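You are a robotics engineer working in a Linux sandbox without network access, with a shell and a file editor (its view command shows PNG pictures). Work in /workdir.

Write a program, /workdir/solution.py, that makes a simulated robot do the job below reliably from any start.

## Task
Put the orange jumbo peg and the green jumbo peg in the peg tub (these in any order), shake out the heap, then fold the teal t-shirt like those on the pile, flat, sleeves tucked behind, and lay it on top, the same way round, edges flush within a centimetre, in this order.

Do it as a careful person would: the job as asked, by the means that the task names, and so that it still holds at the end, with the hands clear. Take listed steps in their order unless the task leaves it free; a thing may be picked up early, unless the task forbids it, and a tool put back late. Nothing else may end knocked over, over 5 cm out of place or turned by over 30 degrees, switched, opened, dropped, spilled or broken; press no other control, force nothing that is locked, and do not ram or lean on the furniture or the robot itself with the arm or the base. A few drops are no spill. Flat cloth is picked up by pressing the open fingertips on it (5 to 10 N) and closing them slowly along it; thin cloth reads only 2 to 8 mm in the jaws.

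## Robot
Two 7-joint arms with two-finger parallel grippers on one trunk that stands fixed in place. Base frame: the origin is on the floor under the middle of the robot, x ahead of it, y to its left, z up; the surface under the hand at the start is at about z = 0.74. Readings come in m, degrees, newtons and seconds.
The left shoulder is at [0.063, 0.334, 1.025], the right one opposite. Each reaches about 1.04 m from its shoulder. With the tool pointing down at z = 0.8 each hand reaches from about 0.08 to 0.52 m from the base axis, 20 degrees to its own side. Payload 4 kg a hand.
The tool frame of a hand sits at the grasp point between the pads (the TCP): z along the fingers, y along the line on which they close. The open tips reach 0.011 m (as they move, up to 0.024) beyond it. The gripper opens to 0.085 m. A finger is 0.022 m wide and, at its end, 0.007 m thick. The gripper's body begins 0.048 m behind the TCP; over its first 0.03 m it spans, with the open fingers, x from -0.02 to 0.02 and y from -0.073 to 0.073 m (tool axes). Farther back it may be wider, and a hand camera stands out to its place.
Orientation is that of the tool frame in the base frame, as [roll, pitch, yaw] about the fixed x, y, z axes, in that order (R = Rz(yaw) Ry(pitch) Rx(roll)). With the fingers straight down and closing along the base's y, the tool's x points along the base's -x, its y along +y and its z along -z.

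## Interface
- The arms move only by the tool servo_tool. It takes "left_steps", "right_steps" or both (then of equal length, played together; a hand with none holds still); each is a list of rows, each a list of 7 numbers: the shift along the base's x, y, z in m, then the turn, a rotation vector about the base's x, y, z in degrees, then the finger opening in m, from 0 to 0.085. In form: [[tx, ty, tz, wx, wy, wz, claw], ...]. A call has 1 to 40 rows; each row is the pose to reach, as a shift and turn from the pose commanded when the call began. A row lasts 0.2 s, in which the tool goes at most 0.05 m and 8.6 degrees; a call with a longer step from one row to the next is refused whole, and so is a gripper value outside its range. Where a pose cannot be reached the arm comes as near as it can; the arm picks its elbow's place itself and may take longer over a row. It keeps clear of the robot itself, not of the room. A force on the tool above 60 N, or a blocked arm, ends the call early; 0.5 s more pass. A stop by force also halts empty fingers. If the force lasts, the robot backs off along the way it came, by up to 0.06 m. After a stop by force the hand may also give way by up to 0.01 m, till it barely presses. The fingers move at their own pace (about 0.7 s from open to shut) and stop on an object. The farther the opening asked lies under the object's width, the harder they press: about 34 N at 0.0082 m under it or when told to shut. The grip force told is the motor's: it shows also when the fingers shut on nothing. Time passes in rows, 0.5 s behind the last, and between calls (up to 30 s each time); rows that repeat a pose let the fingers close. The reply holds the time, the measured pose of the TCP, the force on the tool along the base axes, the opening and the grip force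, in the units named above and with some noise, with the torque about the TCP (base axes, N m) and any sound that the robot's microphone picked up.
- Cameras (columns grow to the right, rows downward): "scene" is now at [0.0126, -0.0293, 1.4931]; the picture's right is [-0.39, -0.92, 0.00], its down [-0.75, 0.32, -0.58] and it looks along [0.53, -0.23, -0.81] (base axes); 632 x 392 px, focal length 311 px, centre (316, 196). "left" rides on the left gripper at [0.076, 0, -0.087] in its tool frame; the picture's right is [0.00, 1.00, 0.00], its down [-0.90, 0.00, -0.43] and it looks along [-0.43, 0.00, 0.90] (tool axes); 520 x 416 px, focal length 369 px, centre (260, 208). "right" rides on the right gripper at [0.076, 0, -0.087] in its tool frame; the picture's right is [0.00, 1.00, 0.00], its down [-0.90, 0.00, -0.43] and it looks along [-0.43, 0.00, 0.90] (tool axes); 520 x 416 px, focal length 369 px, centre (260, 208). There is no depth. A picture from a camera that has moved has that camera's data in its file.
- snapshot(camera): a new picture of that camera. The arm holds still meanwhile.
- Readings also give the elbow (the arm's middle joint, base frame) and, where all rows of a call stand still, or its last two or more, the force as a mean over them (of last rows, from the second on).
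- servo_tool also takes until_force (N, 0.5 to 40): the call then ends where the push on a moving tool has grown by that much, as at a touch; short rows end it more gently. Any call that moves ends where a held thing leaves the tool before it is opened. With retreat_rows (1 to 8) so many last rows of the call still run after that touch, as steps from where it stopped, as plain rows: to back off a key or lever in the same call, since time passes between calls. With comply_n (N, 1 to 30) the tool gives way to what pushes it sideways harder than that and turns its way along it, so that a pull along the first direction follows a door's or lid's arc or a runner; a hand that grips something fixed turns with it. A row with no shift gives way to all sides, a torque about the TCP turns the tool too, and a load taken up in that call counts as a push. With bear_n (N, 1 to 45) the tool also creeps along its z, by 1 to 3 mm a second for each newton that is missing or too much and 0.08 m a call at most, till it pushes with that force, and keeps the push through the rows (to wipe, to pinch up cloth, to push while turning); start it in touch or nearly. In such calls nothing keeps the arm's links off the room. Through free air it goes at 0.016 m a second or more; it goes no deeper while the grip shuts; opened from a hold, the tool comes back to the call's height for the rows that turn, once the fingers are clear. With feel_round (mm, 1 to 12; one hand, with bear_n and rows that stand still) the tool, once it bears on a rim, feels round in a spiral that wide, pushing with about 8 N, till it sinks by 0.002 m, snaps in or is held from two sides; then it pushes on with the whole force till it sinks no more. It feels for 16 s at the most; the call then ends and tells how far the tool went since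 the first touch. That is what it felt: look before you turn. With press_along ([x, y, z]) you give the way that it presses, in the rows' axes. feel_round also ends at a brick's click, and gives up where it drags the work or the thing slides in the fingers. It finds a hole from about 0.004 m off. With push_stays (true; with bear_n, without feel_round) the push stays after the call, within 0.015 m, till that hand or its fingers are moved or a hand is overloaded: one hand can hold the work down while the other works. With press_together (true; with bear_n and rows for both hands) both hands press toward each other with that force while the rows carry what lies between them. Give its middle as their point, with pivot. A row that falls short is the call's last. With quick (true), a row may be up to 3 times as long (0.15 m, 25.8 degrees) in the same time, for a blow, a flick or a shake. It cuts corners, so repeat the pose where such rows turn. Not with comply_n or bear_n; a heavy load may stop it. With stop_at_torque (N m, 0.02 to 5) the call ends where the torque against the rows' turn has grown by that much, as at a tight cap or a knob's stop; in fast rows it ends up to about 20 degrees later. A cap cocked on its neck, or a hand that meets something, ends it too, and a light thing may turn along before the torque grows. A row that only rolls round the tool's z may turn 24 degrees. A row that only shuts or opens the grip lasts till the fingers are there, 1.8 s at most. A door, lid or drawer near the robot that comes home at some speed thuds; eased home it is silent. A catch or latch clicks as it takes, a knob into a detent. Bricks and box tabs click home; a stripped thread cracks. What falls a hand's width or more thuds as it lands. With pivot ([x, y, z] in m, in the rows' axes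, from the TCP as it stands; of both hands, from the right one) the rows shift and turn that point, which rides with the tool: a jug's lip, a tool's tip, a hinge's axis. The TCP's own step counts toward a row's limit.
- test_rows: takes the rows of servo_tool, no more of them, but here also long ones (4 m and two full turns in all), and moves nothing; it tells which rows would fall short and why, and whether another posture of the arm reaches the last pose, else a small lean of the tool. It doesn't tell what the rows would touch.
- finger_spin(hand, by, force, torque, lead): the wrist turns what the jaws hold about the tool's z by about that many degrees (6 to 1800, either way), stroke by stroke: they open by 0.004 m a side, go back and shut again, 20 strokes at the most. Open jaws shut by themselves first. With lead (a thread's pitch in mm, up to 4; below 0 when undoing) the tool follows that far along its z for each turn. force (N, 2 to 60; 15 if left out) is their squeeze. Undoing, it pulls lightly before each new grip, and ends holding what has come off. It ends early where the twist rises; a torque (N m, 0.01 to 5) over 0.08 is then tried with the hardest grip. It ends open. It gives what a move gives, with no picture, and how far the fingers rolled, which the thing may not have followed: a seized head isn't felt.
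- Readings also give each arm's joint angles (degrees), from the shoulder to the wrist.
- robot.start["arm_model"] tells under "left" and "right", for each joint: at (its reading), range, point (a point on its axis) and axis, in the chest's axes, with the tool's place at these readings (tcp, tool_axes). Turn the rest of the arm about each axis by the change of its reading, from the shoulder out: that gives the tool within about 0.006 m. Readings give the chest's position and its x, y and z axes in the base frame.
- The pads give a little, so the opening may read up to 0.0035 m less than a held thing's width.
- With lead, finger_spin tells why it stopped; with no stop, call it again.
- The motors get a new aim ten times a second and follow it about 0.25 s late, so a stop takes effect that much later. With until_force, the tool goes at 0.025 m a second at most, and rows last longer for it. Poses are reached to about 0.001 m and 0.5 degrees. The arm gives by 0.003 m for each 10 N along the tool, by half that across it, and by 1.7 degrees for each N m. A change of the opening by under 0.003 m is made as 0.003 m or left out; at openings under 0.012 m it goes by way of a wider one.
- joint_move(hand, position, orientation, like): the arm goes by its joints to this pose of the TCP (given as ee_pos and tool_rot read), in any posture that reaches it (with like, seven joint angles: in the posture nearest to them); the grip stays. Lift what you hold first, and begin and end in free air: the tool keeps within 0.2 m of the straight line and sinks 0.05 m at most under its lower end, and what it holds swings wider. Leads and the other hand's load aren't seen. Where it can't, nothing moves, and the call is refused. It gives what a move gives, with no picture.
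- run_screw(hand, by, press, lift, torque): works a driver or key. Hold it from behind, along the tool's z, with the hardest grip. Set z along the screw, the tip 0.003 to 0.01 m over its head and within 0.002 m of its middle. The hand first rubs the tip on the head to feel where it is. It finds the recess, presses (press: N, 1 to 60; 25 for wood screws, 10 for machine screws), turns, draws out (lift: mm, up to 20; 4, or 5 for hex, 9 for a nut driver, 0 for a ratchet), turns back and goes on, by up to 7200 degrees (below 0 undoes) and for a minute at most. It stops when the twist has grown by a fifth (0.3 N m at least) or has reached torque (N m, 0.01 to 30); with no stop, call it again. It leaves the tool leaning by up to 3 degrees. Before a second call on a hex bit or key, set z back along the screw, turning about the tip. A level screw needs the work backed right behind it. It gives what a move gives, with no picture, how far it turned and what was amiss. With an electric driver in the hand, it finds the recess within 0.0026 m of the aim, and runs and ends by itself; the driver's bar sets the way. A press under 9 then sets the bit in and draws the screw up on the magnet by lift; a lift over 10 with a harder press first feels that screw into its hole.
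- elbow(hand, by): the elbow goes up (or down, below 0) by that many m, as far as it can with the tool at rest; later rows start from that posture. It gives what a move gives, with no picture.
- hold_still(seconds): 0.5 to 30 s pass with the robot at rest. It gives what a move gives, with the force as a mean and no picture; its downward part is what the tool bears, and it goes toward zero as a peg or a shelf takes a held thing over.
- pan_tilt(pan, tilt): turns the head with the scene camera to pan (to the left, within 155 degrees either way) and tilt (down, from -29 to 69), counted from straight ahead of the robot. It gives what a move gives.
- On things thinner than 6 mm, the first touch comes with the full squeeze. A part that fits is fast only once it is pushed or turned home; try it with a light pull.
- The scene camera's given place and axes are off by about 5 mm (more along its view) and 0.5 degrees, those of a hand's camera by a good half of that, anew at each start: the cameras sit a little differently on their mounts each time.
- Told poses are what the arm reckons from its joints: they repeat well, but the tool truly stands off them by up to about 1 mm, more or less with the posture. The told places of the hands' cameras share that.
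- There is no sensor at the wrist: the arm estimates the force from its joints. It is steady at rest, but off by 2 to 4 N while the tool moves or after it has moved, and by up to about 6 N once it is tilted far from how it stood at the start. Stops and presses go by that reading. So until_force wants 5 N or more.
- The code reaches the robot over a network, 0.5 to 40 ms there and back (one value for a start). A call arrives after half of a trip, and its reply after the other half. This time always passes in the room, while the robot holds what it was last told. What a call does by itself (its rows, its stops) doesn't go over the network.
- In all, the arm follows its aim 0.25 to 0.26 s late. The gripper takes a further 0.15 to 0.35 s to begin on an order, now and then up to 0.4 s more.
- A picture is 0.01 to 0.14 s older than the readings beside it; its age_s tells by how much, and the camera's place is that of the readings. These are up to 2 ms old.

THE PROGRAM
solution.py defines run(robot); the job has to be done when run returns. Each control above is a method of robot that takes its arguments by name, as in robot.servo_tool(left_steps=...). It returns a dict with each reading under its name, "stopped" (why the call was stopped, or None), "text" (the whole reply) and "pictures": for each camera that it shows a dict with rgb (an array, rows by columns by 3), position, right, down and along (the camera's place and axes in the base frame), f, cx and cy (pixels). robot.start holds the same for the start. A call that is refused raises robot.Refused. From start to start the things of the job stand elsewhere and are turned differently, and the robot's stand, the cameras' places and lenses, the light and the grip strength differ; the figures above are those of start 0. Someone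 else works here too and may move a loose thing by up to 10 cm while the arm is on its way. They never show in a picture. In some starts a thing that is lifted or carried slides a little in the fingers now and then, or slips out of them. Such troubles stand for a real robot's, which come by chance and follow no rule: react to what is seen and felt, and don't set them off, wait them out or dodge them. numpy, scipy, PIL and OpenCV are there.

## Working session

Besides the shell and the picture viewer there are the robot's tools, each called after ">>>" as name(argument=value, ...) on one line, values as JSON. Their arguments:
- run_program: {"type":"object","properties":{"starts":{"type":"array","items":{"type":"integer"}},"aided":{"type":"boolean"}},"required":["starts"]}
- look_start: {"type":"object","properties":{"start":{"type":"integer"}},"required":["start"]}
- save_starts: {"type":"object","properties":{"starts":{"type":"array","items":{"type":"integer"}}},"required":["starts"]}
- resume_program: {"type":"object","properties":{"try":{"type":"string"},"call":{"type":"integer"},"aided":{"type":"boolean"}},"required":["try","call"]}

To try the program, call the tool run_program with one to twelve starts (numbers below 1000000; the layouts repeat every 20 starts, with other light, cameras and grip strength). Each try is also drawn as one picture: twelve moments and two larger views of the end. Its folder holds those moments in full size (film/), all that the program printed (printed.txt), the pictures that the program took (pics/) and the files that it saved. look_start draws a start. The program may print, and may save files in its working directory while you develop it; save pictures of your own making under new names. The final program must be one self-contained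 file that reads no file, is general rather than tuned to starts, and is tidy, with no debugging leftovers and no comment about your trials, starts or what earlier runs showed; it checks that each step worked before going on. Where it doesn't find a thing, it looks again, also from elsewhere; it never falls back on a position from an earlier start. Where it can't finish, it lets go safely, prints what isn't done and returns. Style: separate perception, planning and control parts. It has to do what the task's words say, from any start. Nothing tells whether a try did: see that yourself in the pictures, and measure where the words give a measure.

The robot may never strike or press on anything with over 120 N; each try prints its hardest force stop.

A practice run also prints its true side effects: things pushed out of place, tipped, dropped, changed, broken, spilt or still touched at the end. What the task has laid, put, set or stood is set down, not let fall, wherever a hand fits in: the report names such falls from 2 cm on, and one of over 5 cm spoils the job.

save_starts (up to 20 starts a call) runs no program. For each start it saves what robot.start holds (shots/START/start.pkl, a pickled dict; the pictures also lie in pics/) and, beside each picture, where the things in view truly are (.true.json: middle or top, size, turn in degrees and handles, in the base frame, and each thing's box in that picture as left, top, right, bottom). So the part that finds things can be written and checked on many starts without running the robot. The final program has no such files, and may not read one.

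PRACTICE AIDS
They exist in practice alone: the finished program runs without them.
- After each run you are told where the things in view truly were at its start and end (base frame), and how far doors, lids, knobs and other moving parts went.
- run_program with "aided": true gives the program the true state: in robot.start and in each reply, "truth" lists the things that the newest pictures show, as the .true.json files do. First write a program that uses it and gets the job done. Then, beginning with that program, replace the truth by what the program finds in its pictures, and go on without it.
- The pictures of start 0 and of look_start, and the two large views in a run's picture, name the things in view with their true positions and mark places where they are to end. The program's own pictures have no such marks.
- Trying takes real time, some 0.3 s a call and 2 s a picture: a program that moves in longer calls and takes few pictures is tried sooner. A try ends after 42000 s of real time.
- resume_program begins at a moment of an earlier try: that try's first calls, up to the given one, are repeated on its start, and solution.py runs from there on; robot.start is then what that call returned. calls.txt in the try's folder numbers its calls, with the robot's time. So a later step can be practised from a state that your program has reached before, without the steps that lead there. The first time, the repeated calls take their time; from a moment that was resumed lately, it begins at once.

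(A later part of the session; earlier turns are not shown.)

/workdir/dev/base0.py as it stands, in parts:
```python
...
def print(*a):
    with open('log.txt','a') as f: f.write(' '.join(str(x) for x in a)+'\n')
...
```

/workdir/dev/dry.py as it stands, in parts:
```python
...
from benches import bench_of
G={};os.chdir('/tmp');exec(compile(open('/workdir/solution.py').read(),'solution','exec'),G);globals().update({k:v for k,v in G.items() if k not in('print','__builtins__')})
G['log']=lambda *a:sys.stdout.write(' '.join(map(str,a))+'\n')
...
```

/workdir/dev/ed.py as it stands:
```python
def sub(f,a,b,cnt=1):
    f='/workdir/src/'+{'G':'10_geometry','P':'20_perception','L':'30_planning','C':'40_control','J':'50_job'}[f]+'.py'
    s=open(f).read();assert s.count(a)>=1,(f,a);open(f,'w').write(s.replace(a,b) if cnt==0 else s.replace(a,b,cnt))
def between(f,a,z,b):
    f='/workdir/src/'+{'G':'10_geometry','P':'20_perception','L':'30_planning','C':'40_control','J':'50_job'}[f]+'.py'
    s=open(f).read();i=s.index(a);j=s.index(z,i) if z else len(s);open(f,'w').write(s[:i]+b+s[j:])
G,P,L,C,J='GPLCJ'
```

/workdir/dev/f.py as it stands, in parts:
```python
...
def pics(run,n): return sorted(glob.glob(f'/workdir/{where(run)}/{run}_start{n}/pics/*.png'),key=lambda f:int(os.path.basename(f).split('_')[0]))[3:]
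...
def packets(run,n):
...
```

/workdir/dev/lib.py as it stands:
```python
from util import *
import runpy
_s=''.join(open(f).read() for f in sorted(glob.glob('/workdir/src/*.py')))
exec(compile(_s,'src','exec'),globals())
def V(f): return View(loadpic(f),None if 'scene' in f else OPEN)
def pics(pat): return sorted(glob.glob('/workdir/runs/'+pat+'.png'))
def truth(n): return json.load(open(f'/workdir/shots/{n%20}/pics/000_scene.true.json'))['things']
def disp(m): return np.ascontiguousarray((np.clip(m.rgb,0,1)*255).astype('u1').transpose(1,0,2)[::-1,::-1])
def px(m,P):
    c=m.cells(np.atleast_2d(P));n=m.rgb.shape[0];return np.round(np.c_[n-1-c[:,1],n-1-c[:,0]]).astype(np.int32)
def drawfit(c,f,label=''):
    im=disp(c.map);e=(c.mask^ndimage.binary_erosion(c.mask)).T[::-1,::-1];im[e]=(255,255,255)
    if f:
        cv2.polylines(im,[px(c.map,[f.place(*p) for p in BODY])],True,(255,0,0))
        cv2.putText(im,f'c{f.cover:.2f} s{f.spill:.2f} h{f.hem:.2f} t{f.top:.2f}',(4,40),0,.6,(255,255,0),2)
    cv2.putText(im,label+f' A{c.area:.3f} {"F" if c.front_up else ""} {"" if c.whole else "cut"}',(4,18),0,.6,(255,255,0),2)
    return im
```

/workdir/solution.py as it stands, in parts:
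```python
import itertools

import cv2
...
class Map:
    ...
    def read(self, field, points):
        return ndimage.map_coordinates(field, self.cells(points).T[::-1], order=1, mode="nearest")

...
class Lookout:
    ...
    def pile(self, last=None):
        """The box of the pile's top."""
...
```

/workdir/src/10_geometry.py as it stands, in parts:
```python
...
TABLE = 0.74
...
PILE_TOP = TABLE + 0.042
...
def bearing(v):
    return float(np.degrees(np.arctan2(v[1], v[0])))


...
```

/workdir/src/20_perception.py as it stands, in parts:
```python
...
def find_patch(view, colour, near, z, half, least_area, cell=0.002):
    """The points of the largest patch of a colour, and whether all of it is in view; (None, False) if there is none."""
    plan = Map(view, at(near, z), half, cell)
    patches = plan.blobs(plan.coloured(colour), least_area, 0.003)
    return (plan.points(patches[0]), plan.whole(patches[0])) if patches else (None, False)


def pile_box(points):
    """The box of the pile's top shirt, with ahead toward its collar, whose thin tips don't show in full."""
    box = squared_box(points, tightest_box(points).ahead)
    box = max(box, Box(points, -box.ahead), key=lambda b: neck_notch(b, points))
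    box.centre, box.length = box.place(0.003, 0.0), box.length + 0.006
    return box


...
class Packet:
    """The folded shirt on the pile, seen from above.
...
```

```bash
cd /workdir/dev; cat > k10.py <<'E'
from f import *
import lib
rng=np.random.default_rng(0)
M0=lib.Map
for n in ('500','502','505','508','510','511'):
    f,b,k=packets('024',n)[-1];fs=pics('024',n)
    fp=[x for x in fs[:k] if 'left' in x and abs(V(x).position[2]-TABLE-.42)<.01][-1];vp,v=V(fp),V(f)
    s=n+' %s '%np.round(1e3*(v.position-vp.position))
    for cell in(.002,.001):
        lib.Map=lambda view,c,h,ce,*a:M0(view,c,h,min(ce,cell),*a)
        R=[]
        for _ in range(8):
            b=pile_box(find_patch(vp,'pink',b.centre+rng.uniform(-.004,.004,2),PILE_TOP-.021,.3,.015)[0]);R.append([Packet(v,b).misfit,b.length,b.width,np.radians(bearing(b.ahead))/10])
        R=1e3*np.array(R);s+=f' | {R.mean(0).round(1)} +- {R.std(0).round(2)}'
    print(s)
E
python3 k10.py
```

```text
500 [1. 1. 0.]  | [  8.3 234.6 188.9   6.3] +- [0.17 0.43 0.24 0.2 ] | [  6.8 234.4 188.7   6.1] +- [0.04 0.18 0.11 0.07]
502 [ 0. -0.  0.]  | [  8.6 232.3 187.3   6. ] +- [0.14 0.4  0.12 0.2 ] | [  8.4 232.4 187.2   5.9] +- [0.03 0.15 0.09 0.03]
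505 [1. 0. 1.]  | [  9.  229.9 186.    2.7] +- [0.64 0.36 0.57 0.19] | [  8.3 230.1 185.6   2.7] +- [0.14 0.12 0.05 0.05]
508 [0. 0. 0.]  | [  8.1 229.  184.5   3.5] +- [0.18 0.31 0.2  0.33] | [  8.2 229.3 184.5   3.4] +- [0.06 0.11 0.13 0.09]
510 [-1.  0.  0.]  | [  7.1 232.5 187.5   8.9] +- [0.12 0.2  0.13 0.13] | [  6.3 232.5 187.4   8.9] +- [0.06 0.08 0.09 0.05]
511 [-2.  0.  1.]  | [  8.3 231.7 187.1  12. ] +- [0.1  0.29 0.08 0.09] | [  9.  232.1 187.1  12.1] +- [0.02 0.07 0.04 0.04]
```

```bash
cd /workdir; cat > /tmp/e.py <<'E'
import sys;sys.path.insert(0,'/workdir/dev')
from ed import *
sub(G,'import itertools\n','''"""Puts two pegs in their tub, shakes out a t-shirt, folds it and lays it on the pile.

The parts are geometry, perception, planning, control and the job's steps. Lengths are in m, angles in degrees.
"""
import itertools
''')
E
python3 /tmp/e.py; cat src/*.py > solution.py; cat > dev/lint.py <<'E'
import ast,builtins,symtable,re,collections
s=open('/workdir/solution.py').read();G={};exec(compile(s,'s','exec'),G)
def walk(t):
    for y in t.get_symbols():
        if y.is_global() and y.is_referenced() and y.get_name() not in G and not hasattr(builtins,y.get_name()): print('undefined',t.get_name(),y.get_name())
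    for c in t.get_children(): walk(c)
walk(symtable.symtable(s,'s','exec'))
names=collections.Counter(re.findall(r'[A-Za-z_][A-Za-z_0-9]*',re.sub(r'""".*?"""','',s,flags=re.S)))
for n in ast.walk(ast.parse(s)):
    if isinstance(n,(ast.FunctionDef,ast.ClassDef)) and names[n.name]<2: print('unused',n.name)
    if isinstance(n,ast.Name) and isinstance(n.ctx,ast.Store) and names[n.id]<2: print('unused var',n.id)
    if isinstance(n,ast.Attribute) and isinstance(n.ctx,ast.Store) and len(re.findall(r'\.'+n.attr+r'\b',s))<2: print('unused attr',n.attr)
print(len(s.split('\n')),'lines')
E
python3 dev/lint.py; cd dev; python3 dry.py 2>&1 | tail -3; cd ..; cp solution.py old/final_b.py
```

```text
unused run
1602 lines
   play 5 {'r': array([ 0.441, -0.089,  0.851]), 'l': array([ 0.732, -0.029,  0.851])} {}
   view right
second attempt
```

>>> run_program(starts=[512,513,514,515,516,517,518,519,520,521,522,523])

```text
start 512: the program ran to its end; ended at 990 s after 377 calls; force stops 0; side effects: none; picture: runs/027_start512/film.png
truly, at the start (base frame, m): jumbo peg middle [0.526, -0.516, 0.756], turned -76.0 degrees; peg tub top [0.627, -0.501, 0.752], turned -81.0 degrees; jumbo peg middle [0.469, -0.525, 0.756], turned -87.0 degrees; teal t-shirt middle [0.569, -0.153, 0.772], its own corners (two of the hem, then the upper outer ends) [[0.565, -0.074, 0.741], [0.574, -0.146, 0.741], [0.471, -0.202, 0.741], [0.646, -0.098, 0.741]], the middle of its top edge [0.547, -0.237, 0.745], 21% lying open; small wooden board middle [0.568, -0.51, 0.744], turned -81.0 degrees; folded pink t-shirt middle [0.455, 0.124, 0.771], turned -89.0 degrees; peg tub middle [0.627, -0.501, 0.77], turned -81.0 degrees; folded yellow t-shirt middle [0.463,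 0.125, 0.75], turned -91.0 degrees
truly, at the end (base frame, m): jumbo peg middle [0.61, -0.505, 0.76], turned -82.0 degrees; peg tub top [0.628, -0.501, 0.752], turned -81.0 degrees; jumbo peg middle [0.652, -0.499, 0.76], turned -82.0 degrees; teal t-shirt middle [0.454, 0.119, 0.796], its own corners (two of the hem, then the upper outer ends) [[0.529, 0.134, 0.792], [0.52, 0.109, 0.794], [0.503, 0.051, 0.796], [0.502, 0.16, 0.79]], the middle of its top edge [0.564, 0.137, 0.786], 27% lying open; small wooden board middle [0.568, -0.51, 0.744], turned -81.0 degrees; peg tub middle [0.628, -0.501, 0.77], turned -81.0 degrees
folding the shirt: it doesn't lie neatly on the pile
Done: the pegs are in the tub and the t-shirt lies folded on the pile.

start 513: the program ran to its end; ended at 540 s after 208 calls; force stops 0; side effects: none; picture: runs/027_start513/film.png
truly, at the start (base frame, m): jumbo peg middle [0.617, -0.307, 0.756], turned -93.0 degrees; peg tub top [0.718, -0.321, 0.752], turned -98.0 degrees; jumbo peg middle [0.56, -0.298, 0.756], turned -104.0 degrees; teal t-shirt middle [0.673, 0.051, 0.775], its own corners (two of the hem, then the upper outer ends) [[0.717, 0.043, 0.741], [0.667, 0.024, 0.742], [0.557, 0.041, 0.741], [0.713, 0.108, 0.741]], the middle of its top edge [0.644, 0.051, 0.796], 18% lying open; small wooden board middle [0.658, -0.313, 0.744], turned -98.0 degrees; folded pink t-shirt middle [0.578, 0.317, 0.771], turned -88.0 degrees; peg tub middle [0.718, -0.321, 0.77], turned -98.0 degrees; folded yellow t-shirt middle [0.587, 0.32, 0.75], turned -90.0 degrees
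truly, at the end (base frame, m): jumbo peg middle [0.694, -0.316, 0.76], turned -97.0 degrees; peg tub top [0.72, -0.321, 0.752], turned -98.0 degrees; jumbo peg middle [0.738, -0.322, 0.76], turned -98.0 degrees; teal t-shirt middle [0.578, 0.315, 0.795], its own corners (two of the hem, then the upper outer ends) [[0.654, 0.332, 0.79], [0.647, 0.298, 0.791], [0.609, 0.231, 0.791], [0.613, 0.355, 0.798]], the middle of its top edge [0.691, 0.331, 0.79], 27% lying open; folded pink t-shirt middle [0.578, 0.317, 0.771], turned -88.0 degrees; folded yellow t-shirt middle [0.587, 0.32, 0.75], turned -90.0 degrees
Done: the pegs are in the tub and the t-shirt lies folded on the pile.

start 514: the program ran to its end; ended at 2122 s after 795 calls; force stops 0; side effects: none; picture: runs/027_start514/film.png
truly, at the start (base frame, m): jumbo peg middle [0.618, -0.53, 0.756], turned -76.0 degrees; peg tub top [0.719, -0.515, 0.752], turned -81.0 degrees; jumbo peg middle [0.56, -0.539, 0.756], turned -87.0 degrees; teal t-shirt middle [0.673, -0.149, 0.775], its own corners (two of the hem, then the upper outer ends) [[0.717, -0.157, 0.741], [0.667, -0.176, 0.742], [0.558, -0.159, 0.741], [0.713, -0.092, 0.741]], the middle of its top edge [0.644, -0.149, 0.796], 18% lying open; folded pink t-shirt middle [0.547, 0.132, 0.771], turned -89.0 degrees; folded yellow t-shirt middle [0.555, 0.134, 0.75], turned -91.0 degrees; small wooden board middle [0.659, -0.524, 0.744], turned -81.0 degrees; peg tub middle [0.719, -0.515, 0.77], turned -81.0 degrees
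truly, at the end (base frame, m): jumbo peg middle [0.697, -0.52, 0.76], turned -82.0 degrees; peg tub top [0.72, -0.515, 0.752], turned -81.0 degrees; jumbo peg middle [0.738, -0.514, 0.76], turned -81.0 degrees; teal t-shirt middle [0.546, 0.128, 0.794], its own corners (two of the hem, then the upper outer ends) [[0.629, 0.199, 0.793], [0.612, 0.083, 0.79], [0.591, 0.078, 0.797], [0.601, 0.177, 0.793]], the middle of its top edge [0.663, 0.127, 0.783], 30% lying open
folding the shirt: it doesn't lie neatly on the pile
folding the shirt: it doesn't lie neatly on the pile
folding the shirt: it doesn't lie neatly on the pile
Done: the pegs are in the tub and the t-shirt lies folded on the pile.

start 515: the program ran to its end; ended at 1349 s after 491 calls; force stops 0; side effects: none; picture: runs/027_start515/film.png
truly, at the start (base frame, m): jumbo peg middle [0.633, -0.253, 0.756], turned -100.0 degrees; peg tub top [0.732, -0.279, 0.752], turned -105.0 degrees; jumbo peg middle [0.577, -0.238, 0.756], turned -111.0 degrees; teal t-shirt middle [0.647, 0.05, 0.775], its own corners (two of the hem, then the upper outer ends) [[0.603, 0.057, 0.741], [0.653, 0.077, 0.742], [0.763, 0.06, 0.741], [0.607, -0.008, 0.741]], the middle of its top edge [0.677, 0.05, 0.796], 18% lying open; folded pink t-shirt middle [0.545, 0.291, 0.771], turned -90.0 degrees; folded yellow t-shirt middle [0.553, 0.292, 0.75], turned -92.0 degrees; small wooden board middle [0.674, -0.264, 0.744], turned -105.0 degrees; peg tub middle [0.732, -0.279, 0.77], turned -105.0 degrees
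truly, at the end (base frame, m): jumbo peg middle [0.713, -0.272, 0.76], turned -104.0 degrees; peg tub top [0.734, -0.279, 0.752], turned -105.0 degrees; jumbo peg middle [0.753, -0.285, 0.76], turned -105.0 degrees; teal t-shirt middle [0.543, 0.29, 0.796], its own corners (two of the hem, then the upper outer ends) [[0.612, 0.305, 0.791], [0.616, 0.265, 0.791], [0.575, 0.204, 0.786], [0.597, 0.338, 0.792]], the middle of its top edge [0.655, 0.287, 0.783], 27% lying open; folded pink t-shirt middle [0.545, 0.291, 0.771], turned -90.0 degrees; folded yellow t-shirt middle [0.553, 0.292, 0.75], turned -92.0 degrees
folding the shirt: the shirt doesn't come to lie flat
Done: the pegs are in the tub and the t-shirt lies folded on the pile.

start 516: the program ran to its end; ended at 497 s after 197 calls; force stops 0; side effects: none; picture: runs/027_start516/film.png
truly, at the start (base frame, m): jumbo peg middle [0.585, -0.397, 0.756], turned -80.0 degrees; peg tub top [0.687, -0.389, 0.752], turned -85.0 degrees; jumbo peg middle [0.527, -0.402, 0.756], turned -91.0 degrees; teal t-shirt middle [0.619, -0.053, 0.772], its own corners (two of the hem, then the upper outer ends) [[0.615, 0.026, 0.741], [0.624, -0.046, 0.741], [0.521, -0.102, 0.741], [0.696, 0.002, 0.741]], the middle of its top edge [0.597, -0.137, 0.745], 21% lying open; small wooden board middle [0.627, -0.394, 0.744], turned -85.0 degrees; peg tub middle [0.687, -0.389, 0.77], turned -85.0 degrees; folded pink t-shirt middle [0.497, 0.232, 0.771], turned -89.0 degrees; folded yellow t-shirt middle [0.505, 0.234, 0.75], turned -91.0 degrees
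truly, at the end (base frame, m): jumbo peg middle [0.666, -0.389, 0.76], turned -85.0 degrees; peg tub top [0.688, -0.388, 0.752], turned -85.0 degrees; jumbo peg middle [0.709, -0.386, 0.76], turned -85.0 degrees; teal t-shirt middle [0.493, 0.23, 0.796], its own corners (two of the hem, then the upper outer ends) [[0.561, 0.255, 0.793], [0.557, 0.197, 0.791], [0.535, 0.149, 0.793], [0.529, 0.307, 0.795]], the middle of its top edge [0.601, 0.242, 0.783], 28% lying open; folded pink t-shirt middle [0.497, 0.232, 0.771], turned -89.0 degrees; folded yellow t-shirt middle [0.505, 0.234, 0.75], turned -91.0 degrees; small wooden board middle [0.627, -0.394, 0.744], turned -85.0 degrees
Done: the pegs are in the tub and the t-shirt lies folded on the pile.

start 517: the program ran to its end; ended at 516 s after 200 calls; force stops 0; side effects: none; picture: runs/027_start517/film.png
truly, at the start (base frame, m): jumbo peg middle [0.598, -0.492, 0.756], turned -102.0 degrees; peg tub top [0.695, -0.522, 0.752], turned -107.0 degrees; jumbo peg middle [0.543, -0.475, 0.756], turned -113.0 degrees; teal t-shirt middle [0.597, -0.15, 0.775], its own corners (two of the hem, then the upper outer ends) [[0.553, -0.143, 0.741], [0.603, -0.123, 0.742], [0.713, -0.141, 0.741], [0.557, -0.208, 0.741]], the middle of its top edge [0.627, -0.151, 0.796], 18% lying open; folded pink t-shirt middle [0.497, 0.131, 0.771], turned -89.0 degrees; folded yellow t-shirt middle [0.505, 0.133, 0.75], turned -91.0 degrees; small wooden board middle [0.638, -0.505, 0.744], turned -107.0 degrees; peg tub middle [0.695, -0.522, 0.77], turned -107.0 degrees
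truly, at the end (base frame, m): jumbo peg middle [0.673, -0.523, 0.76], turned -107.0 degrees; peg tub top [0.696, -0.523, 0.752], turned -107.0 degrees; jumbo peg middle [0.715, -0.532, 0.76], turned -107.0 degrees; teal t-shirt middle [0.492, 0.134, 0.795], its own corners (two of the hem, then the upper outer ends) [[0.568, 0.166, 0.792], [0.554, 0.1, 0.791], [0.558, 0.085, 0.794], [0.505, 0.173, 0.797]], the middle of its top edge [0.601, 0.141, 0.786], 30% lying open
Done: the pegs are in the tub and the t-shirt lies folded on the pile.

start 518: the program ran to its end; ended at 2613 s after 947 calls; force stops 0; side effects: none; picture: runs/027_start518/film.png
truly, at the start (base frame, m): jumbo peg middle [0.53, -0.357, 0.756], turned -87.0 degrees; peg tub top [0.632, -0.361, 0.752], turned -92.0 degrees; jumbo peg middle [0.472, -0.355, 0.756], turned -98.0 degrees; teal t-shirt middle [0.547, -0.05, 0.775], its own corners (two of the hem, then the upper outer ends) [[0.503, -0.043, 0.741], [0.553, -0.023, 0.742], [0.663, -0.041, 0.741], [0.507, -0.108, 0.741]], the middle of its top edge [0.577, -0.051, 0.796], 18% lying open; folded pink t-shirt middle [0.447, 0.231, 0.771], turned -89.0 degrees; folded yellow t-shirt middle [0.455, 0.233, 0.75], turned -91.0 degrees; small wooden board middle [0.572, -0.359, 0.744], turned -92.0 degrees; peg tub middle [0.632, -0.361, 0.77], turned -92.0 degrees
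truly, at the end (base frame, m): jumbo peg middle [0.611, -0.36, 0.76], turned -93.0 degrees; peg tub top [0.632, -0.361, 0.752], turned -92.0 degrees; jumbo peg middle [0.654, -0.361, 0.76], turned -93.0 degrees; teal t-shirt middle [0.446, 0.23, 0.795], its own corners (two of the hem, then the upper outer ends) [[0.516, 0.241, 0.798], [0.521, 0.194, 0.79], [0.502, 0.129, 0.79], [0.477, 0.312, 0.784]], the middle of its top edge [0.549, 0.253, 0.789], 27% lying open; folded pink t-shirt middle [0.447, 0.231, 0.771], turned -89.0 degrees; small wooden board middle [0.572, -0.359, 0.744], turned -92.0 degrees; folded yellow t-shirt middle [0.455, 0.233, 0.75], turned -91.0 degrees; peg tub middle [0.632, -0.361, 0.77], turned -92.0 degrees
folding the shirt: it doesn't lie neatly on the pile
folding the shirt: it doesn't lie neatly on the pile
folding the shirt: the right hand didn't get through
folding the shirt: the shirt's print doesn't show on top
Done: the pegs are in the tub and the t-shirt lies folded on the pile.

start 519: the program ran to its end; ended at 509 s after 187 calls; force stops 0; side effects: none; picture: runs/027_start519/film.png
truly, at the start (base frame, m): jumbo peg middle [0.431, -0.474, 0.756], turned -95.0 degrees; peg tub top [0.531, -0.491, 0.752], turned -100.0 degrees; jumbo peg middle [0.373, -0.464, 0.756], turned -106.0 degrees; teal t-shirt middle [0.451, -0.097, 0.772], its own corners (two of the hem, then the upper outer ends) [[0.455, -0.176, 0.741], [0.446, -0.104, 0.741], [0.549, -0.048, 0.741], [0.374, -0.152, 0.741]], the middle of its top edge [0.473, -0.013, 0.745], 20% lying open; small wooden board middle [0.472, -0.481, 0.744], turned -100.0 degrees; peg tub middle [0.531, -0.491, 0.77], turned -100.0 degrees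; folded pink t-shirt middle [0.357, 0.179, 0.771], turned -88.0 degrees; folded yellow t-shirt middle [0.367, 0.182, 0.75], turned -89.0 degrees
truly, at the end (base frame, m): jumbo peg middle [0.513, -0.484, 0.76], turned -100.0 degrees; peg tub top [0.531, -0.491, 0.752], turned -100.0 degrees; jumbo peg middle [0.555, -0.491, 0.76], turned -100.0 degrees; teal t-shirt middle [0.355, 0.175, 0.794], its own corners (two of the hem, then the upper outer ends) [[0.424, 0.203, 0.794], [0.432, 0.163, 0.791], [0.414, 0.137, 0.792], [0.399, 0.24, 0.798]], the middle of its top edge [0.462, 0.167, 0.783], 28% lying open; small wooden board middle [0.472, -0.481, 0.744], turned -100.0 degrees; peg tub middle [0.531, -0.491, 0.77], turned -100.0 degrees; leaflet middle [0.694, 0.732, 1.193], turned -90.0 degrees; folded pink t-shirt middle [0.357, 0.179, 0.771], turned -88.0 degrees; folded yellow t-shirt middle [0.367, 0.182, 0.75], turned -89.0 degrees
Done: the pegs are in the tub and the t-shirt lies folded on the pile.

start 520: the program ran to its end; ended at 561 s after 207 calls; force stops 0; side effects: none; picture: runs/027_start520/film.png
truly, at the start (base frame, m): jumbo peg middle [0.471, -0.426, 0.756], turned -91.0 degrees; peg tub top [0.572, -0.437, 0.752], turned -96.0 degrees; jumbo peg middle [0.4, -0.403, 0.756], turned 130.0 degrees; teal t-shirt middle [0.523, -0.1, 0.775], its own corners (two of the hem, then the upper outer ends) [[0.567, -0.107, 0.741], [0.517, -0.127, 0.742], [0.407, -0.109, 0.741], [0.563, -0.042, 0.741]], the middle of its top edge [0.494, -0.099, 0.796], 18% lying open; peg tub middle [0.572, -0.437, 0.77], turned -96.0 degrees; small wooden board middle [0.513, -0.43, 0.744], turned -96.0 degrees; folded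 pink t-shirt middle [0.398, 0.175, 0.771], turned -88.0 degrees; folded yellow t-shirt middle [0.408, 0.179, 0.75], turned -89.0 degrees
truly, at the end (base frame, m): jumbo peg middle [0.548, -0.436, 0.76], turned -95.0 degrees; peg tub top [0.573, -0.437, 0.752], turned -96.0 degrees; jumbo peg middle [0.592, -0.443, 0.76], turned 85.0 degrees; teal t-shirt middle [0.398, 0.173, 0.794], its own corners (two of the hem, then the upper outer ends) [[0.472, 0.216, 0.795], [0.463, 0.12, 0.791], [0.437, 0.11, 0.792], [0.452, 0.224, 0.791]], the middle of its top edge [0.515, 0.167, 0.784], 30% lying open; small wooden board middle [0.513, -0.43, 0.744], turned -96.0 degrees; peg tub middle [0.573, -0.437, 0.77], turned -96.0 degrees; folded pink t-shirt middle [0.398, 0.175, 0.771], turned -88.0 degrees
Done: the pegs are in the tub and the t-shirt lies folded on the pile.

start 521: the program ran to its end; ended at 812 s after 290 calls; force stops 0; side effects: none; picture: runs/027_start521/film.png
truly, at the start (base frame, m): jumbo peg middle [0.475, -0.389, 0.756], turned -81.0 degrees; peg tub top [0.577, -0.381, 0.752], turned -86.0 degrees; jumbo peg middle [0.417, -0.393, 0.756], turned -92.0 degrees; teal t-shirt middle [0.523, -0.1, 0.775], its own corners (two of the hem, then the upper outer ends) [[0.567, -0.107, 0.741], [0.517, -0.127, 0.742], [0.407, -0.109, 0.741], [0.563, -0.042, 0.741]], the middle of its top edge [0.494, -0.099, 0.796], 18% lying open; folded pink t-shirt middle [0.397, 0.181, 0.771], turned -89.0 degrees; folded yellow t-shirt middle [0.405, 0.183, 0.75], turned -91.0 degrees; small wooden board middle [0.517, -0.386, 0.744], turned -86.0 degrees; peg tub middle [0.577, -0.381, 0.77], turned -86.0 degrees
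truly, at the end (base frame, m): jumbo peg middle [0.556, -0.383, 0.76], turned -87.0 degrees; peg tub top [0.577, -0.381, 0.752], turned -86.0 degrees; jumbo peg middle [0.598, -0.378, 0.76], turned -85.0 degrees; teal t-shirt middle [0.392, 0.174, 0.795], its own corners (two of the hem, then the upper outer ends) [[0.464, 0.199, 0.791], [0.458, 0.144, 0.79], [0.462, 0.122, 0.801], [0.434, 0.235, 0.791]], the middle of its top edge [0.496, 0.168, 0.783], 27% lying open; small wooden board middle [0.517, -0.386, 0.744], turned -86.0 degrees; peg tub middle [0.577, -0.381, 0.77], turned -86.0 degrees; folded pink t-shirt middle [0.397, 0.181, 0.771], turned -89.0 degrees; folded yellow t-shirt middle [0.405, 0.183, 0.75], turned -91.0 degrees
Done: the pegs are in the tub and the t-shirt lies folded on the pile.

start 522: the program ran to its end; ended at 525 s after 199 calls; force stops 0; side effects: none; picture: runs/027_start522/film.png
truly, at the start (base frame, m): jumbo peg middle [0.582, -0.473, 0.756], turned -100.0 degrees; peg tub top [0.68, -0.5, 0.752], turned -105.0 degrees; jumbo peg middle [0.526, -0.458, 0.756], turned -111.0 degrees; teal t-shirt middle [0.623, -0.149, 0.775], its own corners (two of the hem, then the upper outer ends) [[0.667, -0.157, 0.741], [0.617, -0.176, 0.742], [0.508, -0.159, 0.741], [0.663, -0.092, 0.741]], the middle of its top edge [0.594, -0.149, 0.796], 18% lying open; folded pink t-shirt middle [0.491, 0.112, 0.771], turned -88.0 degrees; folded yellow t-shirt middle [0.5, 0.115, 0.75], turned -89.0 degrees; small wooden board middle [0.622, -0.484, 0.744], turned -105.0 degrees; peg tub middle [0.68, -0.5, 0.77], turned -105.0 degrees
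truly, at the end (base frame, m): jumbo peg middle [0.66, -0.498, 0.76], turned -106.0 degrees; peg tub top [0.681, -0.5, 0.752], turned -105.0 degrees; jumbo peg middle [0.701, -0.508, 0.76], turned -105.0 degrees; teal t-shirt middle [0.484, 0.11, 0.795], its own corners (two of the hem, then the upper outer ends) [[0.565, 0.125, 0.79], [0.563, 0.096, 0.79], [0.55, 0.064, 0.792], [0.518, 0.161, 0.792]], the middle of its top edge [0.585, 0.104, 0.788], 26% lying open; small wooden board middle [0.622, -0.484, 0.744], turned -105.0 degrees
Done: the pegs are in the tub and the t-shirt lies folded on the pile.

start 523: the program ran to its end; ended at 1247 s after 449 calls; force stops 0; side effects: none; picture: runs/027_start523/film.png
truly, at the start (base frame, m): jumbo peg middle [0.479, -0.388, 0.756], turned -91.0 degrees; peg tub top [0.581, -0.398, 0.752], turned -96.0 degrees; jumbo peg middle [0.422, -0.382, 0.756], turned -102.0 degrees; teal t-shirt middle [0.519, -0.103, 0.772], its own corners (two of the hem, then the upper outer ends) [[0.515, -0.024, 0.741], [0.524, -0.096, 0.741], [0.421, -0.152, 0.741], [0.596, -0.048, 0.741]], the middle of its top edge [0.497, -0.187, 0.745], 21% lying open; small wooden board middle [0.521, -0.392, 0.744], turned -96.0 degrees; peg tub middle [0.581, -0.398, 0.77], turned -96.0 degrees; folded pink t-shirt middle [0.403, 0.15, 0.771], turned -96.0 degrees; folded yellow t-shirt middle [0.41, 0.146, 0.75], turned -98.0 degrees
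truly, at the end (base frame, m): jumbo peg middle [0.544, -0.386, 0.76], turned -90.0 degrees; peg tub top [0.575, -0.399, 0.752], turned -90.0 degrees; jumbo peg middle [0.588, -0.386, 0.76], turned -90.0 degrees; teal t-shirt middle [0.401, 0.15, 0.796], its own corners (two of the hem, then the upper outer ends) [[0.471, 0.161, 0.791], [0.467, 0.108, 0.79], [0.45, 0.089, 0.794], [0.454, 0.202, 0.79]], the middle of its top edge [0.511, 0.142, 0.783], 28% lying open; small wooden board middle [0.522, -0.4, 0.744], turned -92.0 degrees; peg tub middle [0.575, -0.399, 0.77], turned -90.0 degrees
orange peg: a finger met something
folding the shirt: it doesn't lie neatly on the pile
spreading the shirt: the left hand doesn't hold the shirt
Done: the pegs are in the tub and the t-shirt lies folded on the pile.
```

```bash
cd /workdir; cmp solution.py old/final_b.py && echo same; cd dev; timeout 550 python3 f.py 027
```

```text
same
512 252_       mis 0.0080 off 0.0380 r 0.103 near -5 far 0 right -1 left 0 R [-4 -3 -3 -2 -2 -1 -1 -1] L [-4 -5 -5 -5 -4 -2 -1  1] [0.458 0.121]
512 423_ FINAL mis 0.0061 off 0.0120 r 0.044 near -4 far 3 right -4 left 4 R [-9 -9 -9 -8 -8 -6 -3 -5] L [-7 -7 -7 -6 -4 -4 -1  1] [0.458 0.121]
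513 246_ FINAL mis 0.0078 off 0.0120 r 0.052 near -7 far 7 right -3 left 0 R [-9 -8 -8 -8 -5 -2 -6 -7] L [-2 -3 -2 -2 -1 -1  1  0] [0.581 0.316]
514 239_       mis 0.0091 off 0.0020 r 0.043 near -3 far 6 right 9 left 7 R [10 10  9  8  5  4  4  5] L [6 7 8 8 7 4 3 2] [0.547 0.129]
514 472_       mis 0.0107 off 0.0040 r 0.039 near 0 far 1 right 11 left 5 R [-2  1  5  8 11 11 10  9] L [0 1 2 3 5 4 5 5] [0.547 0.129]
514 672_       mis 0.0107 off 0.0020 r 0.064 near 0 far 1 right -4 left -5 R [-18 -15 -13 -10  -7  -5  -4  -1] L [-9 -9 -8 -7 -5 -4 -5 -7] [0.547 0.128]
514 851_ FINAL mis 0.0079 off 0.0060 r 0.041 near -2 far 6 right 8 left 6 R [2 2 3 1 1 5 8 9] L [7 7 4 5 5 4 3 4] [0.547 0.128]
515 543_ FINAL mis 0.0086 off 0.0040 r 0.071 near -2 far 8 right 0 left 2 R [-14 -12 -10  -9  -7  -3  -4  -4] L [0 2 2 1 1 3 2 2] [0.542 0.294]
516 234_ FINAL mis 0.0056 off 0.0100 r 0.070 near 0 far 0 right 3 left 6 R [ 2  3  3  2  1  0  1 -3] L [2 3 3 4 5 7 6 5] [0.494 0.228]
517 236_ FINAL mis 0.0077 off 0.0160 r 0.051 near -1 far -2 right 3 left 8 R [ 2  3  4  3  2  0 -3 -4] L [7 6 3 4 5 7 8 9] [0.495 0.128]
518 233_       mis 0.0043 off 0.0200 r 0.095 near 0 far 4 right 4 left -1 R [2 3 2 3 3 4 3 4] L [ 1 -2 -3 -2 -1  0  0 -3] [0.446 0.226]
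518 444_       mis 0.0092 off 0.0020 r 0.109 near 0 far -6 right 9 left 1 R [ 0  0  5  8  9 10 10  9] L [ 0 -1 -2  0 -1  0  1  0] [0.446 0.226]
518 1004 FINAL mis 0.0090 off 0.0220 r 0.128 near -4 far 3 right 9 left 9 R [-10  -9  -4  -4  -1   2  11   7] L [-4 -3  0  2  5  4  9 10] [0.446 0.226]
519 221_ FINAL mis 0.0042 off 0.0120 r 0.070 near -3 far 1 right 4 left -2 R [-1  0  1  0  1  1  0  1] L [-5 -5 -4 -5 -6 -4 -1 -2] [0.359 0.18 ]
520 244_ FINAL mis 0.0073 off 0.0080 r 0.045 near -6 far 7 right 5 left 6 R [0 2 3 5 6 5 3 3] L [5 5 5 6 8 7 5 5] [0.398 0.174]
521 335_ FINAL mis 0.0071 off 0.0080 r 0.059 near 0 far -7 right 5 left -4 R [ 5  4  3  3  2  1 -3  0] L [-6 -6 -5 -5 -4 -5 -3 -4] [0.395 0.177]
522 235_ FINAL mis 0.0074 off 0.0160 r 0.051 near 0 far -5 right -5 left -6 R [-11 -10 -10  -9  -8  -7  -7  -6] L [-5 -6 -7 -7 -7 -6 -7 -6] [0.49 0.11]
523 241_       mis 0.0099 off 0.0060 r 0.047 near -1 far 4 right -3 left 4 R [-15 -16 -14 -12 -10  -9  -8  -9] L [4 3 2 1 3 2 0 2] [0.404 0.151]
523 499_ FINAL mis 0.0065 off 0.0040 r 0.070 near -3 far 6 right 4 left 2 R [-9 -8 -8 -6 -4 -4 -3  1] L [ 3  2  1  1  2  2  1 -1] [0.403 0.151]
```

View /workdir/view/a.png

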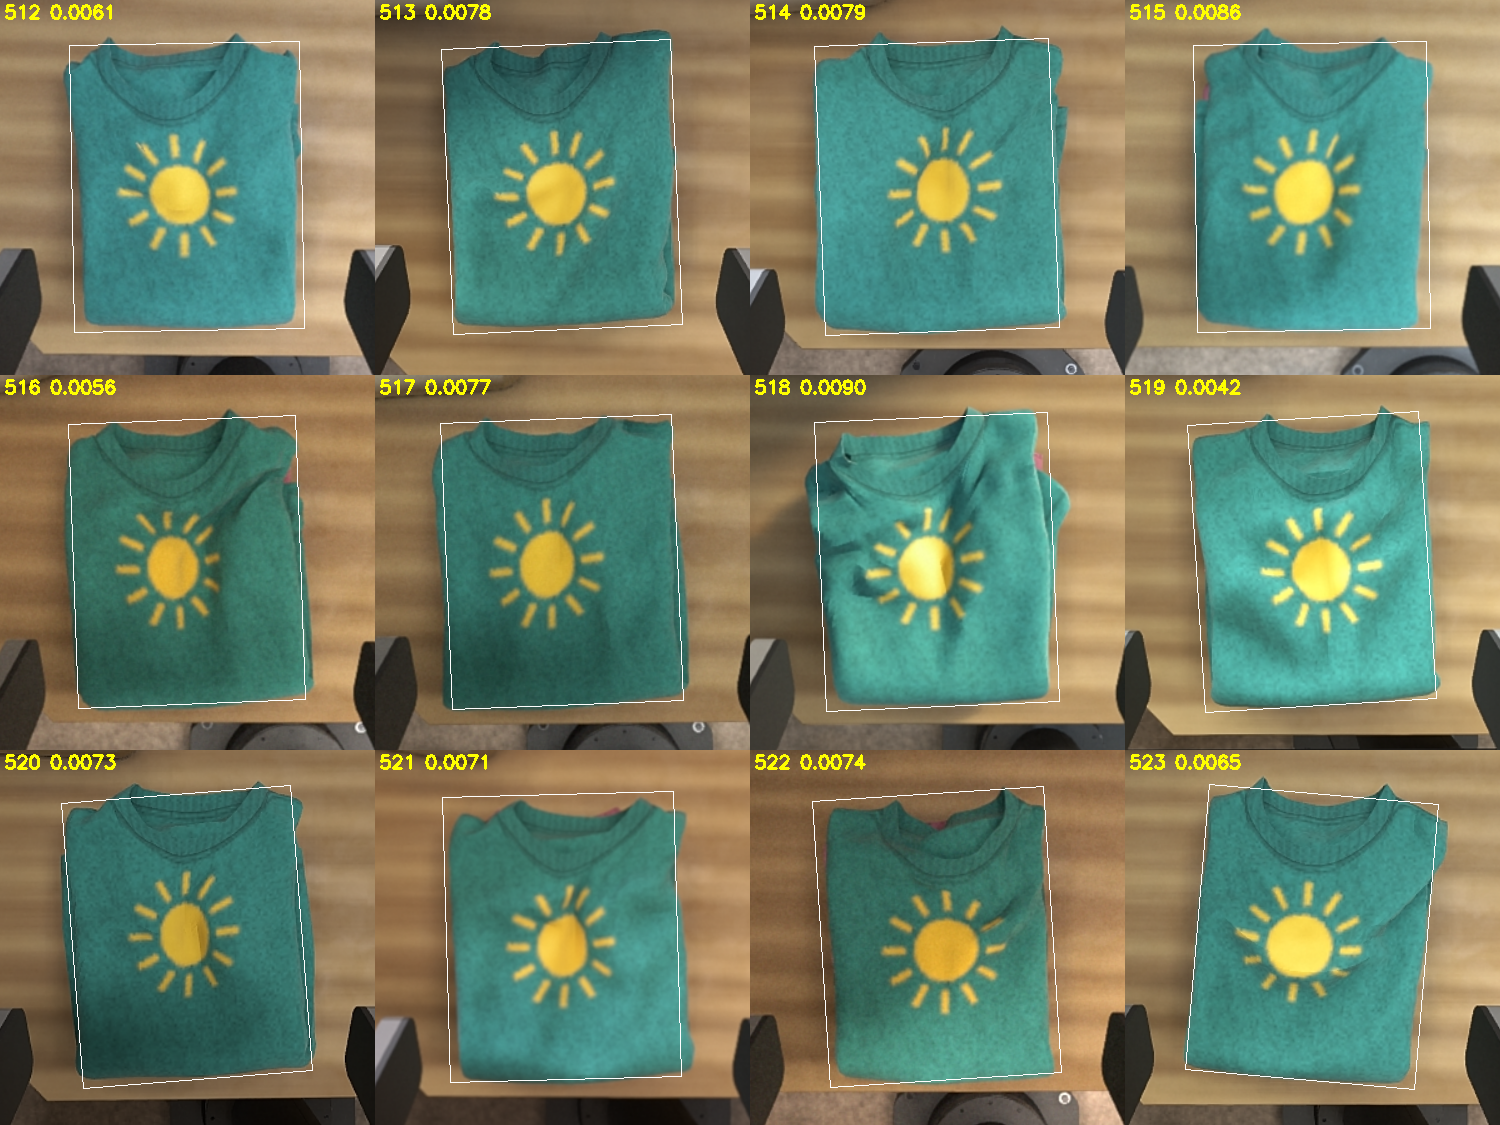

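```bash
cd /workdir; cat dev/f.py; ls; ls tries 2>/dev/null | tail -30
```

```text
"""f.py run [starts]: packets of final-build runs (no log)"""
from pile import *
where=lambda run:'keep' if glob.glob(f'/workdir/keep/{run}_*') else 'runs'
def pics(run,n): return sorted(glob.glob(f'/workdir/{where(run)}/{run}_start{n}/pics/*.png'),key=lambda f:int(os.path.basename(f).split('_')[0]))[3:]
def starts(run): return [d.split('start')[1] for d in sorted(glob.glob(f'/workdir/{where(run)}/{run}_*'))]
def packets(run,n):
    fs=pics(run,n);b=None;R=[]
    for k,f in enumerate(fs):
        if 'left' not in f: continue
        v=V(f)
        if abs(v.position[2]-TABLE-.42)>.01: continue
        if k and 'scene' in fs[k-1] and k>4 and b is not None and np.linalg.norm(b.centre-v.position[:2])<.12:
            R.append((f,b,k));continue
        if k<3 or (k+1<len(fs) and 'scene' in fs[k+1]):
            p,w=find_patch(v,'pink',v.position[:2],PILE_TOP-.021,.3,.015)
            if p is not None and w: b=pile_box(p)
    return R
if __name__=='__main__':
    run=sys.argv[1];ims=[];fin=[]
    for n in (sys.argv[2].split(',') if len(sys.argv)>2 else starts(run)):
        R=packets(run,n)
        for j,(f,b,k) in enumerate(R):
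            try: p=Packet(V(f),b)
            except Trouble as t: print(n,f,t);continue
            c=cloth_on_pile(V(f),b,.008);P=b.local(c.points);h=np.array([b.length,b.width])/2
            s=side_edges(P,np.arange(-.08,.061,.02));o=np.percentile(P,[.1,99.85],0)
            print(n,os.path.basename(f)[:4],'FINAL' if j==len(R)-1 else '     ',f'mis {p.misfit:.4f} off {p.off_centre:.4f} r {p.roughness:.3f}','near %d far %d right %d left %d'%tuple(np.round(1e3*np.array([-o[0,0]-h[0],o[1,0]-h[0],-o[0,1]-h[1],o[1,1]-h[1]]))),'R',(1e3*(-s[:,0]-h[1])).round().astype(int),'L',(1e3*(s[:,1]-h[1])).round().astype(int),b.centre.round(3))
            (fin if j==len(R)-1 else ims).append(pileview(f,b,f'{n} {p.misfit:.4f}',half=.15,cell=.0008))
    mont(fin,4,'/workdir/view/a.png',1)
    if ims: mont(ims,4,'/workdir/view/b.png',1)
__pycache__
dev
keep
old
pics
runs
shots
solution.py
src
start0
view
```

```bash
cd /workdir; cmp solution.py old/final_b.py && echo same; ls runs | tail -30; ls runs/027_start518 runs/027_start518/film; cat runs/027_start518/printed.txt; grep -n "roughness\|off_centre\|misfit" solution.py
```

```text
same
024_start506
024_start507
024_start508
024_start509
024_start510
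024_start511
025_start209
025_start288
025_start289
025_start309
025_start502
025_start506
025_start508
025_start509
026_start329
026_start506
026_start508
026_start509
027_start512
027_start513
027_start514
027_start515
027_start516
027_start517
027_start518
027_start519
027_start520
027_start521
027_start522
027_start523
runs/027_start518:
calls.txt
film
film.png
pics
printed.txt
solution.py

runs/027_start518/film:
00_0s.png
01_107s.png
02_292s.png
03_585s.png
04_873s.png
05_1087s.png
06_1590s.png
07_1856s.png
08_2019s.png
09_2163s.png
10_2444s.png
11_2613s.png
folding the shirt: it doesn't lie neatly on the pile
folding the shirt: it doesn't lie neatly on the pile
folding the shirt: the right hand didn't get through
folding the shirt: the shirt's print doesn't show on top
Done: the pegs are in the tub and the t-shirt lies folded on the pile.
621:    misfit is how far its worst edge is from the pile's, and off_centre how far its collar is from the middle line.
630:        self.misfit = np.abs(np.r_[outermost.ravel(), fold.mean(), 0.85 * sides.mean(0), 0.6 * sides.ravel()]).max()
634:        self.off_centre = self.roughness = np.inf
635:        if cloth.front_up and self.misfit < 0.03 and uncovered < 0.0005:
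638:            self.off_centre = abs(self.collar_place(pile, top, mask, light))
639:            self.roughness = self.crease_contrast(pile, top, mask, light)
666:        return (self.misfit < 0.0085 + 0.0015 * leniency and self.off_centre < 0.019 + 0.004 * leniency
667:                and self.roughness < 0.1 + 0.03 * leniency)
```

```bash
cd /workdir; tail -130 solution.py
```

```text
            in_line = not cloth.front_up and abs(bearing(fit.down)) < 20
            if by_hem and in_line and fit.flat:
                return cloth, fit
            lifts, by_hem = lifts + 1, False
            try:
                if lifts < 7 and in_line and fit.shows_top and fit.turn_up > 0.018:
                    self.lay_by_shoulders(cloth, fit)
                elif lifts < 8 and fit.shows_hem:
                    self.lay_by_hem(cloth, fit)
                    by_hem = True
                elif lifts < 4 and cloth.area > 0.045 and np.ptp(cloth.points @ heading(100)) > 0.36:
                    self.lay_by_tips(cloth)
                else:
                    self.shake_out(cloth)
                    lifts = 0
            except Trouble as trouble:
                print(f"spreading the shirt: {trouble}")
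                self.hands.put_down(self.bench.place(0.2))
        raise Trouble("the shirt doesn't come to lie flat")

    def fold_side(self, cloth, fit, crease):
        """Fold one side onto the shirt's back, by the sleeve and the hem's corner."""
        side = np.sign(crease)
        outward = side * left_of(fit.down)
        sleeve = cloth.extreme(outward, fit.place(side * 0.2, 0.12), 0.09) - 0.02 * outward
        corner = cloth.extreme(outward, fit.place(side * 0.16, SHIRT_LENGTH - 0.035), 0.02) - 0.014 * outward
        grips = [free_grip(cloth, self.bench, point) for point in (sleeve, corner)]

        def stops(hands):
            paths = [side_fold_stops(fit, grip, self.planner.easiest_jaws(hand, grip, bearing(outward), 0.03),
                                     crease, landing) for hand, grip, landing in zip(hands, grips, (0.026, 0.015))]
            return [dict(zip(hands, both)) for both in zip(*paths)]

        far_first = HANDS if side < 0 else HANDS[::-1]
        track = self.planner.best_track(map(stops, (far_first, far_first[::-1])))
        self.arms.park(*HANDS)
        self.hands.hover(track[0])
        self.hands.pinch(track[0], thickness=0.016)
        self.hands.carry(track[1:-2], step=0.025)
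        self.hands.release(track[-2:])
        self.arms.park(*HANDS)

    def fold_sides(self, cloth, fit):
        """Fold both sides in. The creases allow for what a pinch gathers; the first draws the shirt a little its way."""
        self.fold_side(cloth, fit, 0.115)
        self.fold_side(self.look.shirt(fit.place(0.0, 0.21)), fit, -0.103)

    def pinch_shoulders(self, fit):
        """Take the strip by its shoulders. Returns the way from there onto the pile."""
        for _ in range(3):
            strip = Strip(self.look.shirt(fit.place(0.0, 0.21)), fit.down)
            if not strip.even:
                raise Trouble("the sides aren't folded in evenly")
            laying = Laying(self.planner, strip.shoulders(), self.bench.pile)
            self.arms.park(*HANDS)
            self.hands.hover(laying.pinch)
            try:
                self.hands.pinch(laying.pinch, gap=0.05)
                return laying
            except Trouble as trouble:
                print(f"taking the shoulders: {trouble}")
                self.hands.put_down(laying.pair.centre)
        raise Trouble("the shoulders can't be pinched")

    def lay_on_pile(self, fit):
        """Lift the strip by its shoulders, lay its lower half on the pile and fold its upper half over that."""
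        pile = self.bench.pile = self.look.pile(self.bench.pile)
        self.arms.park(*HANDS)
        self.arms.turn_head(bearing(pile.centre), 52)
        gauge = PileGauge(self.arms.view("scene"), pile)
        laying = self.pinch_shoulders(fit)
        self.hands.carry(laying.lift)
        self.hands.stretch(laying.pair.span + 0.012)
        laying.wider = self.hands.pair().span - laying.pair.span
        self.lay_half(laying, "lower half", lambda: lower_half(self.arms.view("right"), pile) - [laying.HEM_PLACE, 0.0],
                      [0.011, 0.0045], [0.7, 1.0])
        shift = self.lay_half(laying, "upper half", lambda: gauge.upper_half(self.arms.view("scene")),
                              [0.005, 0.006], [1.0, 0.7])
        self.hands.release(laying.part("wipe", shift * [0, 1]))
        self.arms.park("right")
        packet = Packet(self.look.from_above("left", pile.centre, 0.42), pile)
        self.arms.park(*HANDS)
        return packet

    def lay_half(self, laying, name, measure, within, gain):
        """Lay a half of the strip down; lift it and lay it anew where it is seen to be off. Returns the shift of its way."""
        shift = np.zeros(2)
        for tries_left in (2, 1, 0):
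            if name == "lower half":
                self.hands.carry(laying.part("hang", shift), rest=10)
            self.hands.carry(laying.part(name, shift), step=0.025)
            error = np.nan_to_num(measure())
            if np.all(np.abs(error) < within) or not tries_left:
                return shift
            self.hands.carry(laying.part(name, shift, 0.02)[-2::-1], step=0.025)
            shift = np.clip(shift - error * gain, -laying.LEEWAY[name], laying.LEEWAY[name])

    def fold_shirt(self):
        """Shake the shirt out, fold it and lay it on the pile; from the start again till it is seen to lie neatly."""
        for attempt in range(10):
            try:
                cloth, fit = self.spread()
                self.fold_sides(cloth, fit)
                if self.lay_on_pile(fit).neat(min(1.0, attempt / 3)):
                    return
                print("folding the shirt: it doesn't lie neatly on the pile")
            except Trouble as trouble:
                print(f"folding the shirt: {trouble}")
                self.hands.put_down(self.bench.place(0.2))
        raise Trouble("the shirt doesn't come to lie neatly on the pile")

    def let_go(self):
        try:
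            self.hands.put_down(self.bench.place(0.2) if self.bench else np.array([0.5, 0.0]))
        except Trouble:
            self.arms.set_gap(HANDS, OPEN)


def run(robot):
    job = Job(robot)
    steps = [(job.survey, "finding the pile and the tub"), (job.put_pegs_away, "putting the pegs in the tub"),
             (job.fold_shirt, "shaking out the t-shirt, folding it and laying it on the pile")]
    for done, (step, _) in enumerate(steps):
        try:
            step()
        except (Trouble, robot.Refused) as trouble:
            job.let_go()
            print(f"Stopped: {trouble}. Not done: {'; '.join(name for _, name in steps[done:])}.")
            return
    print("Done: the pegs are in the tub and the t-shirt lies folded on the pile.")
```

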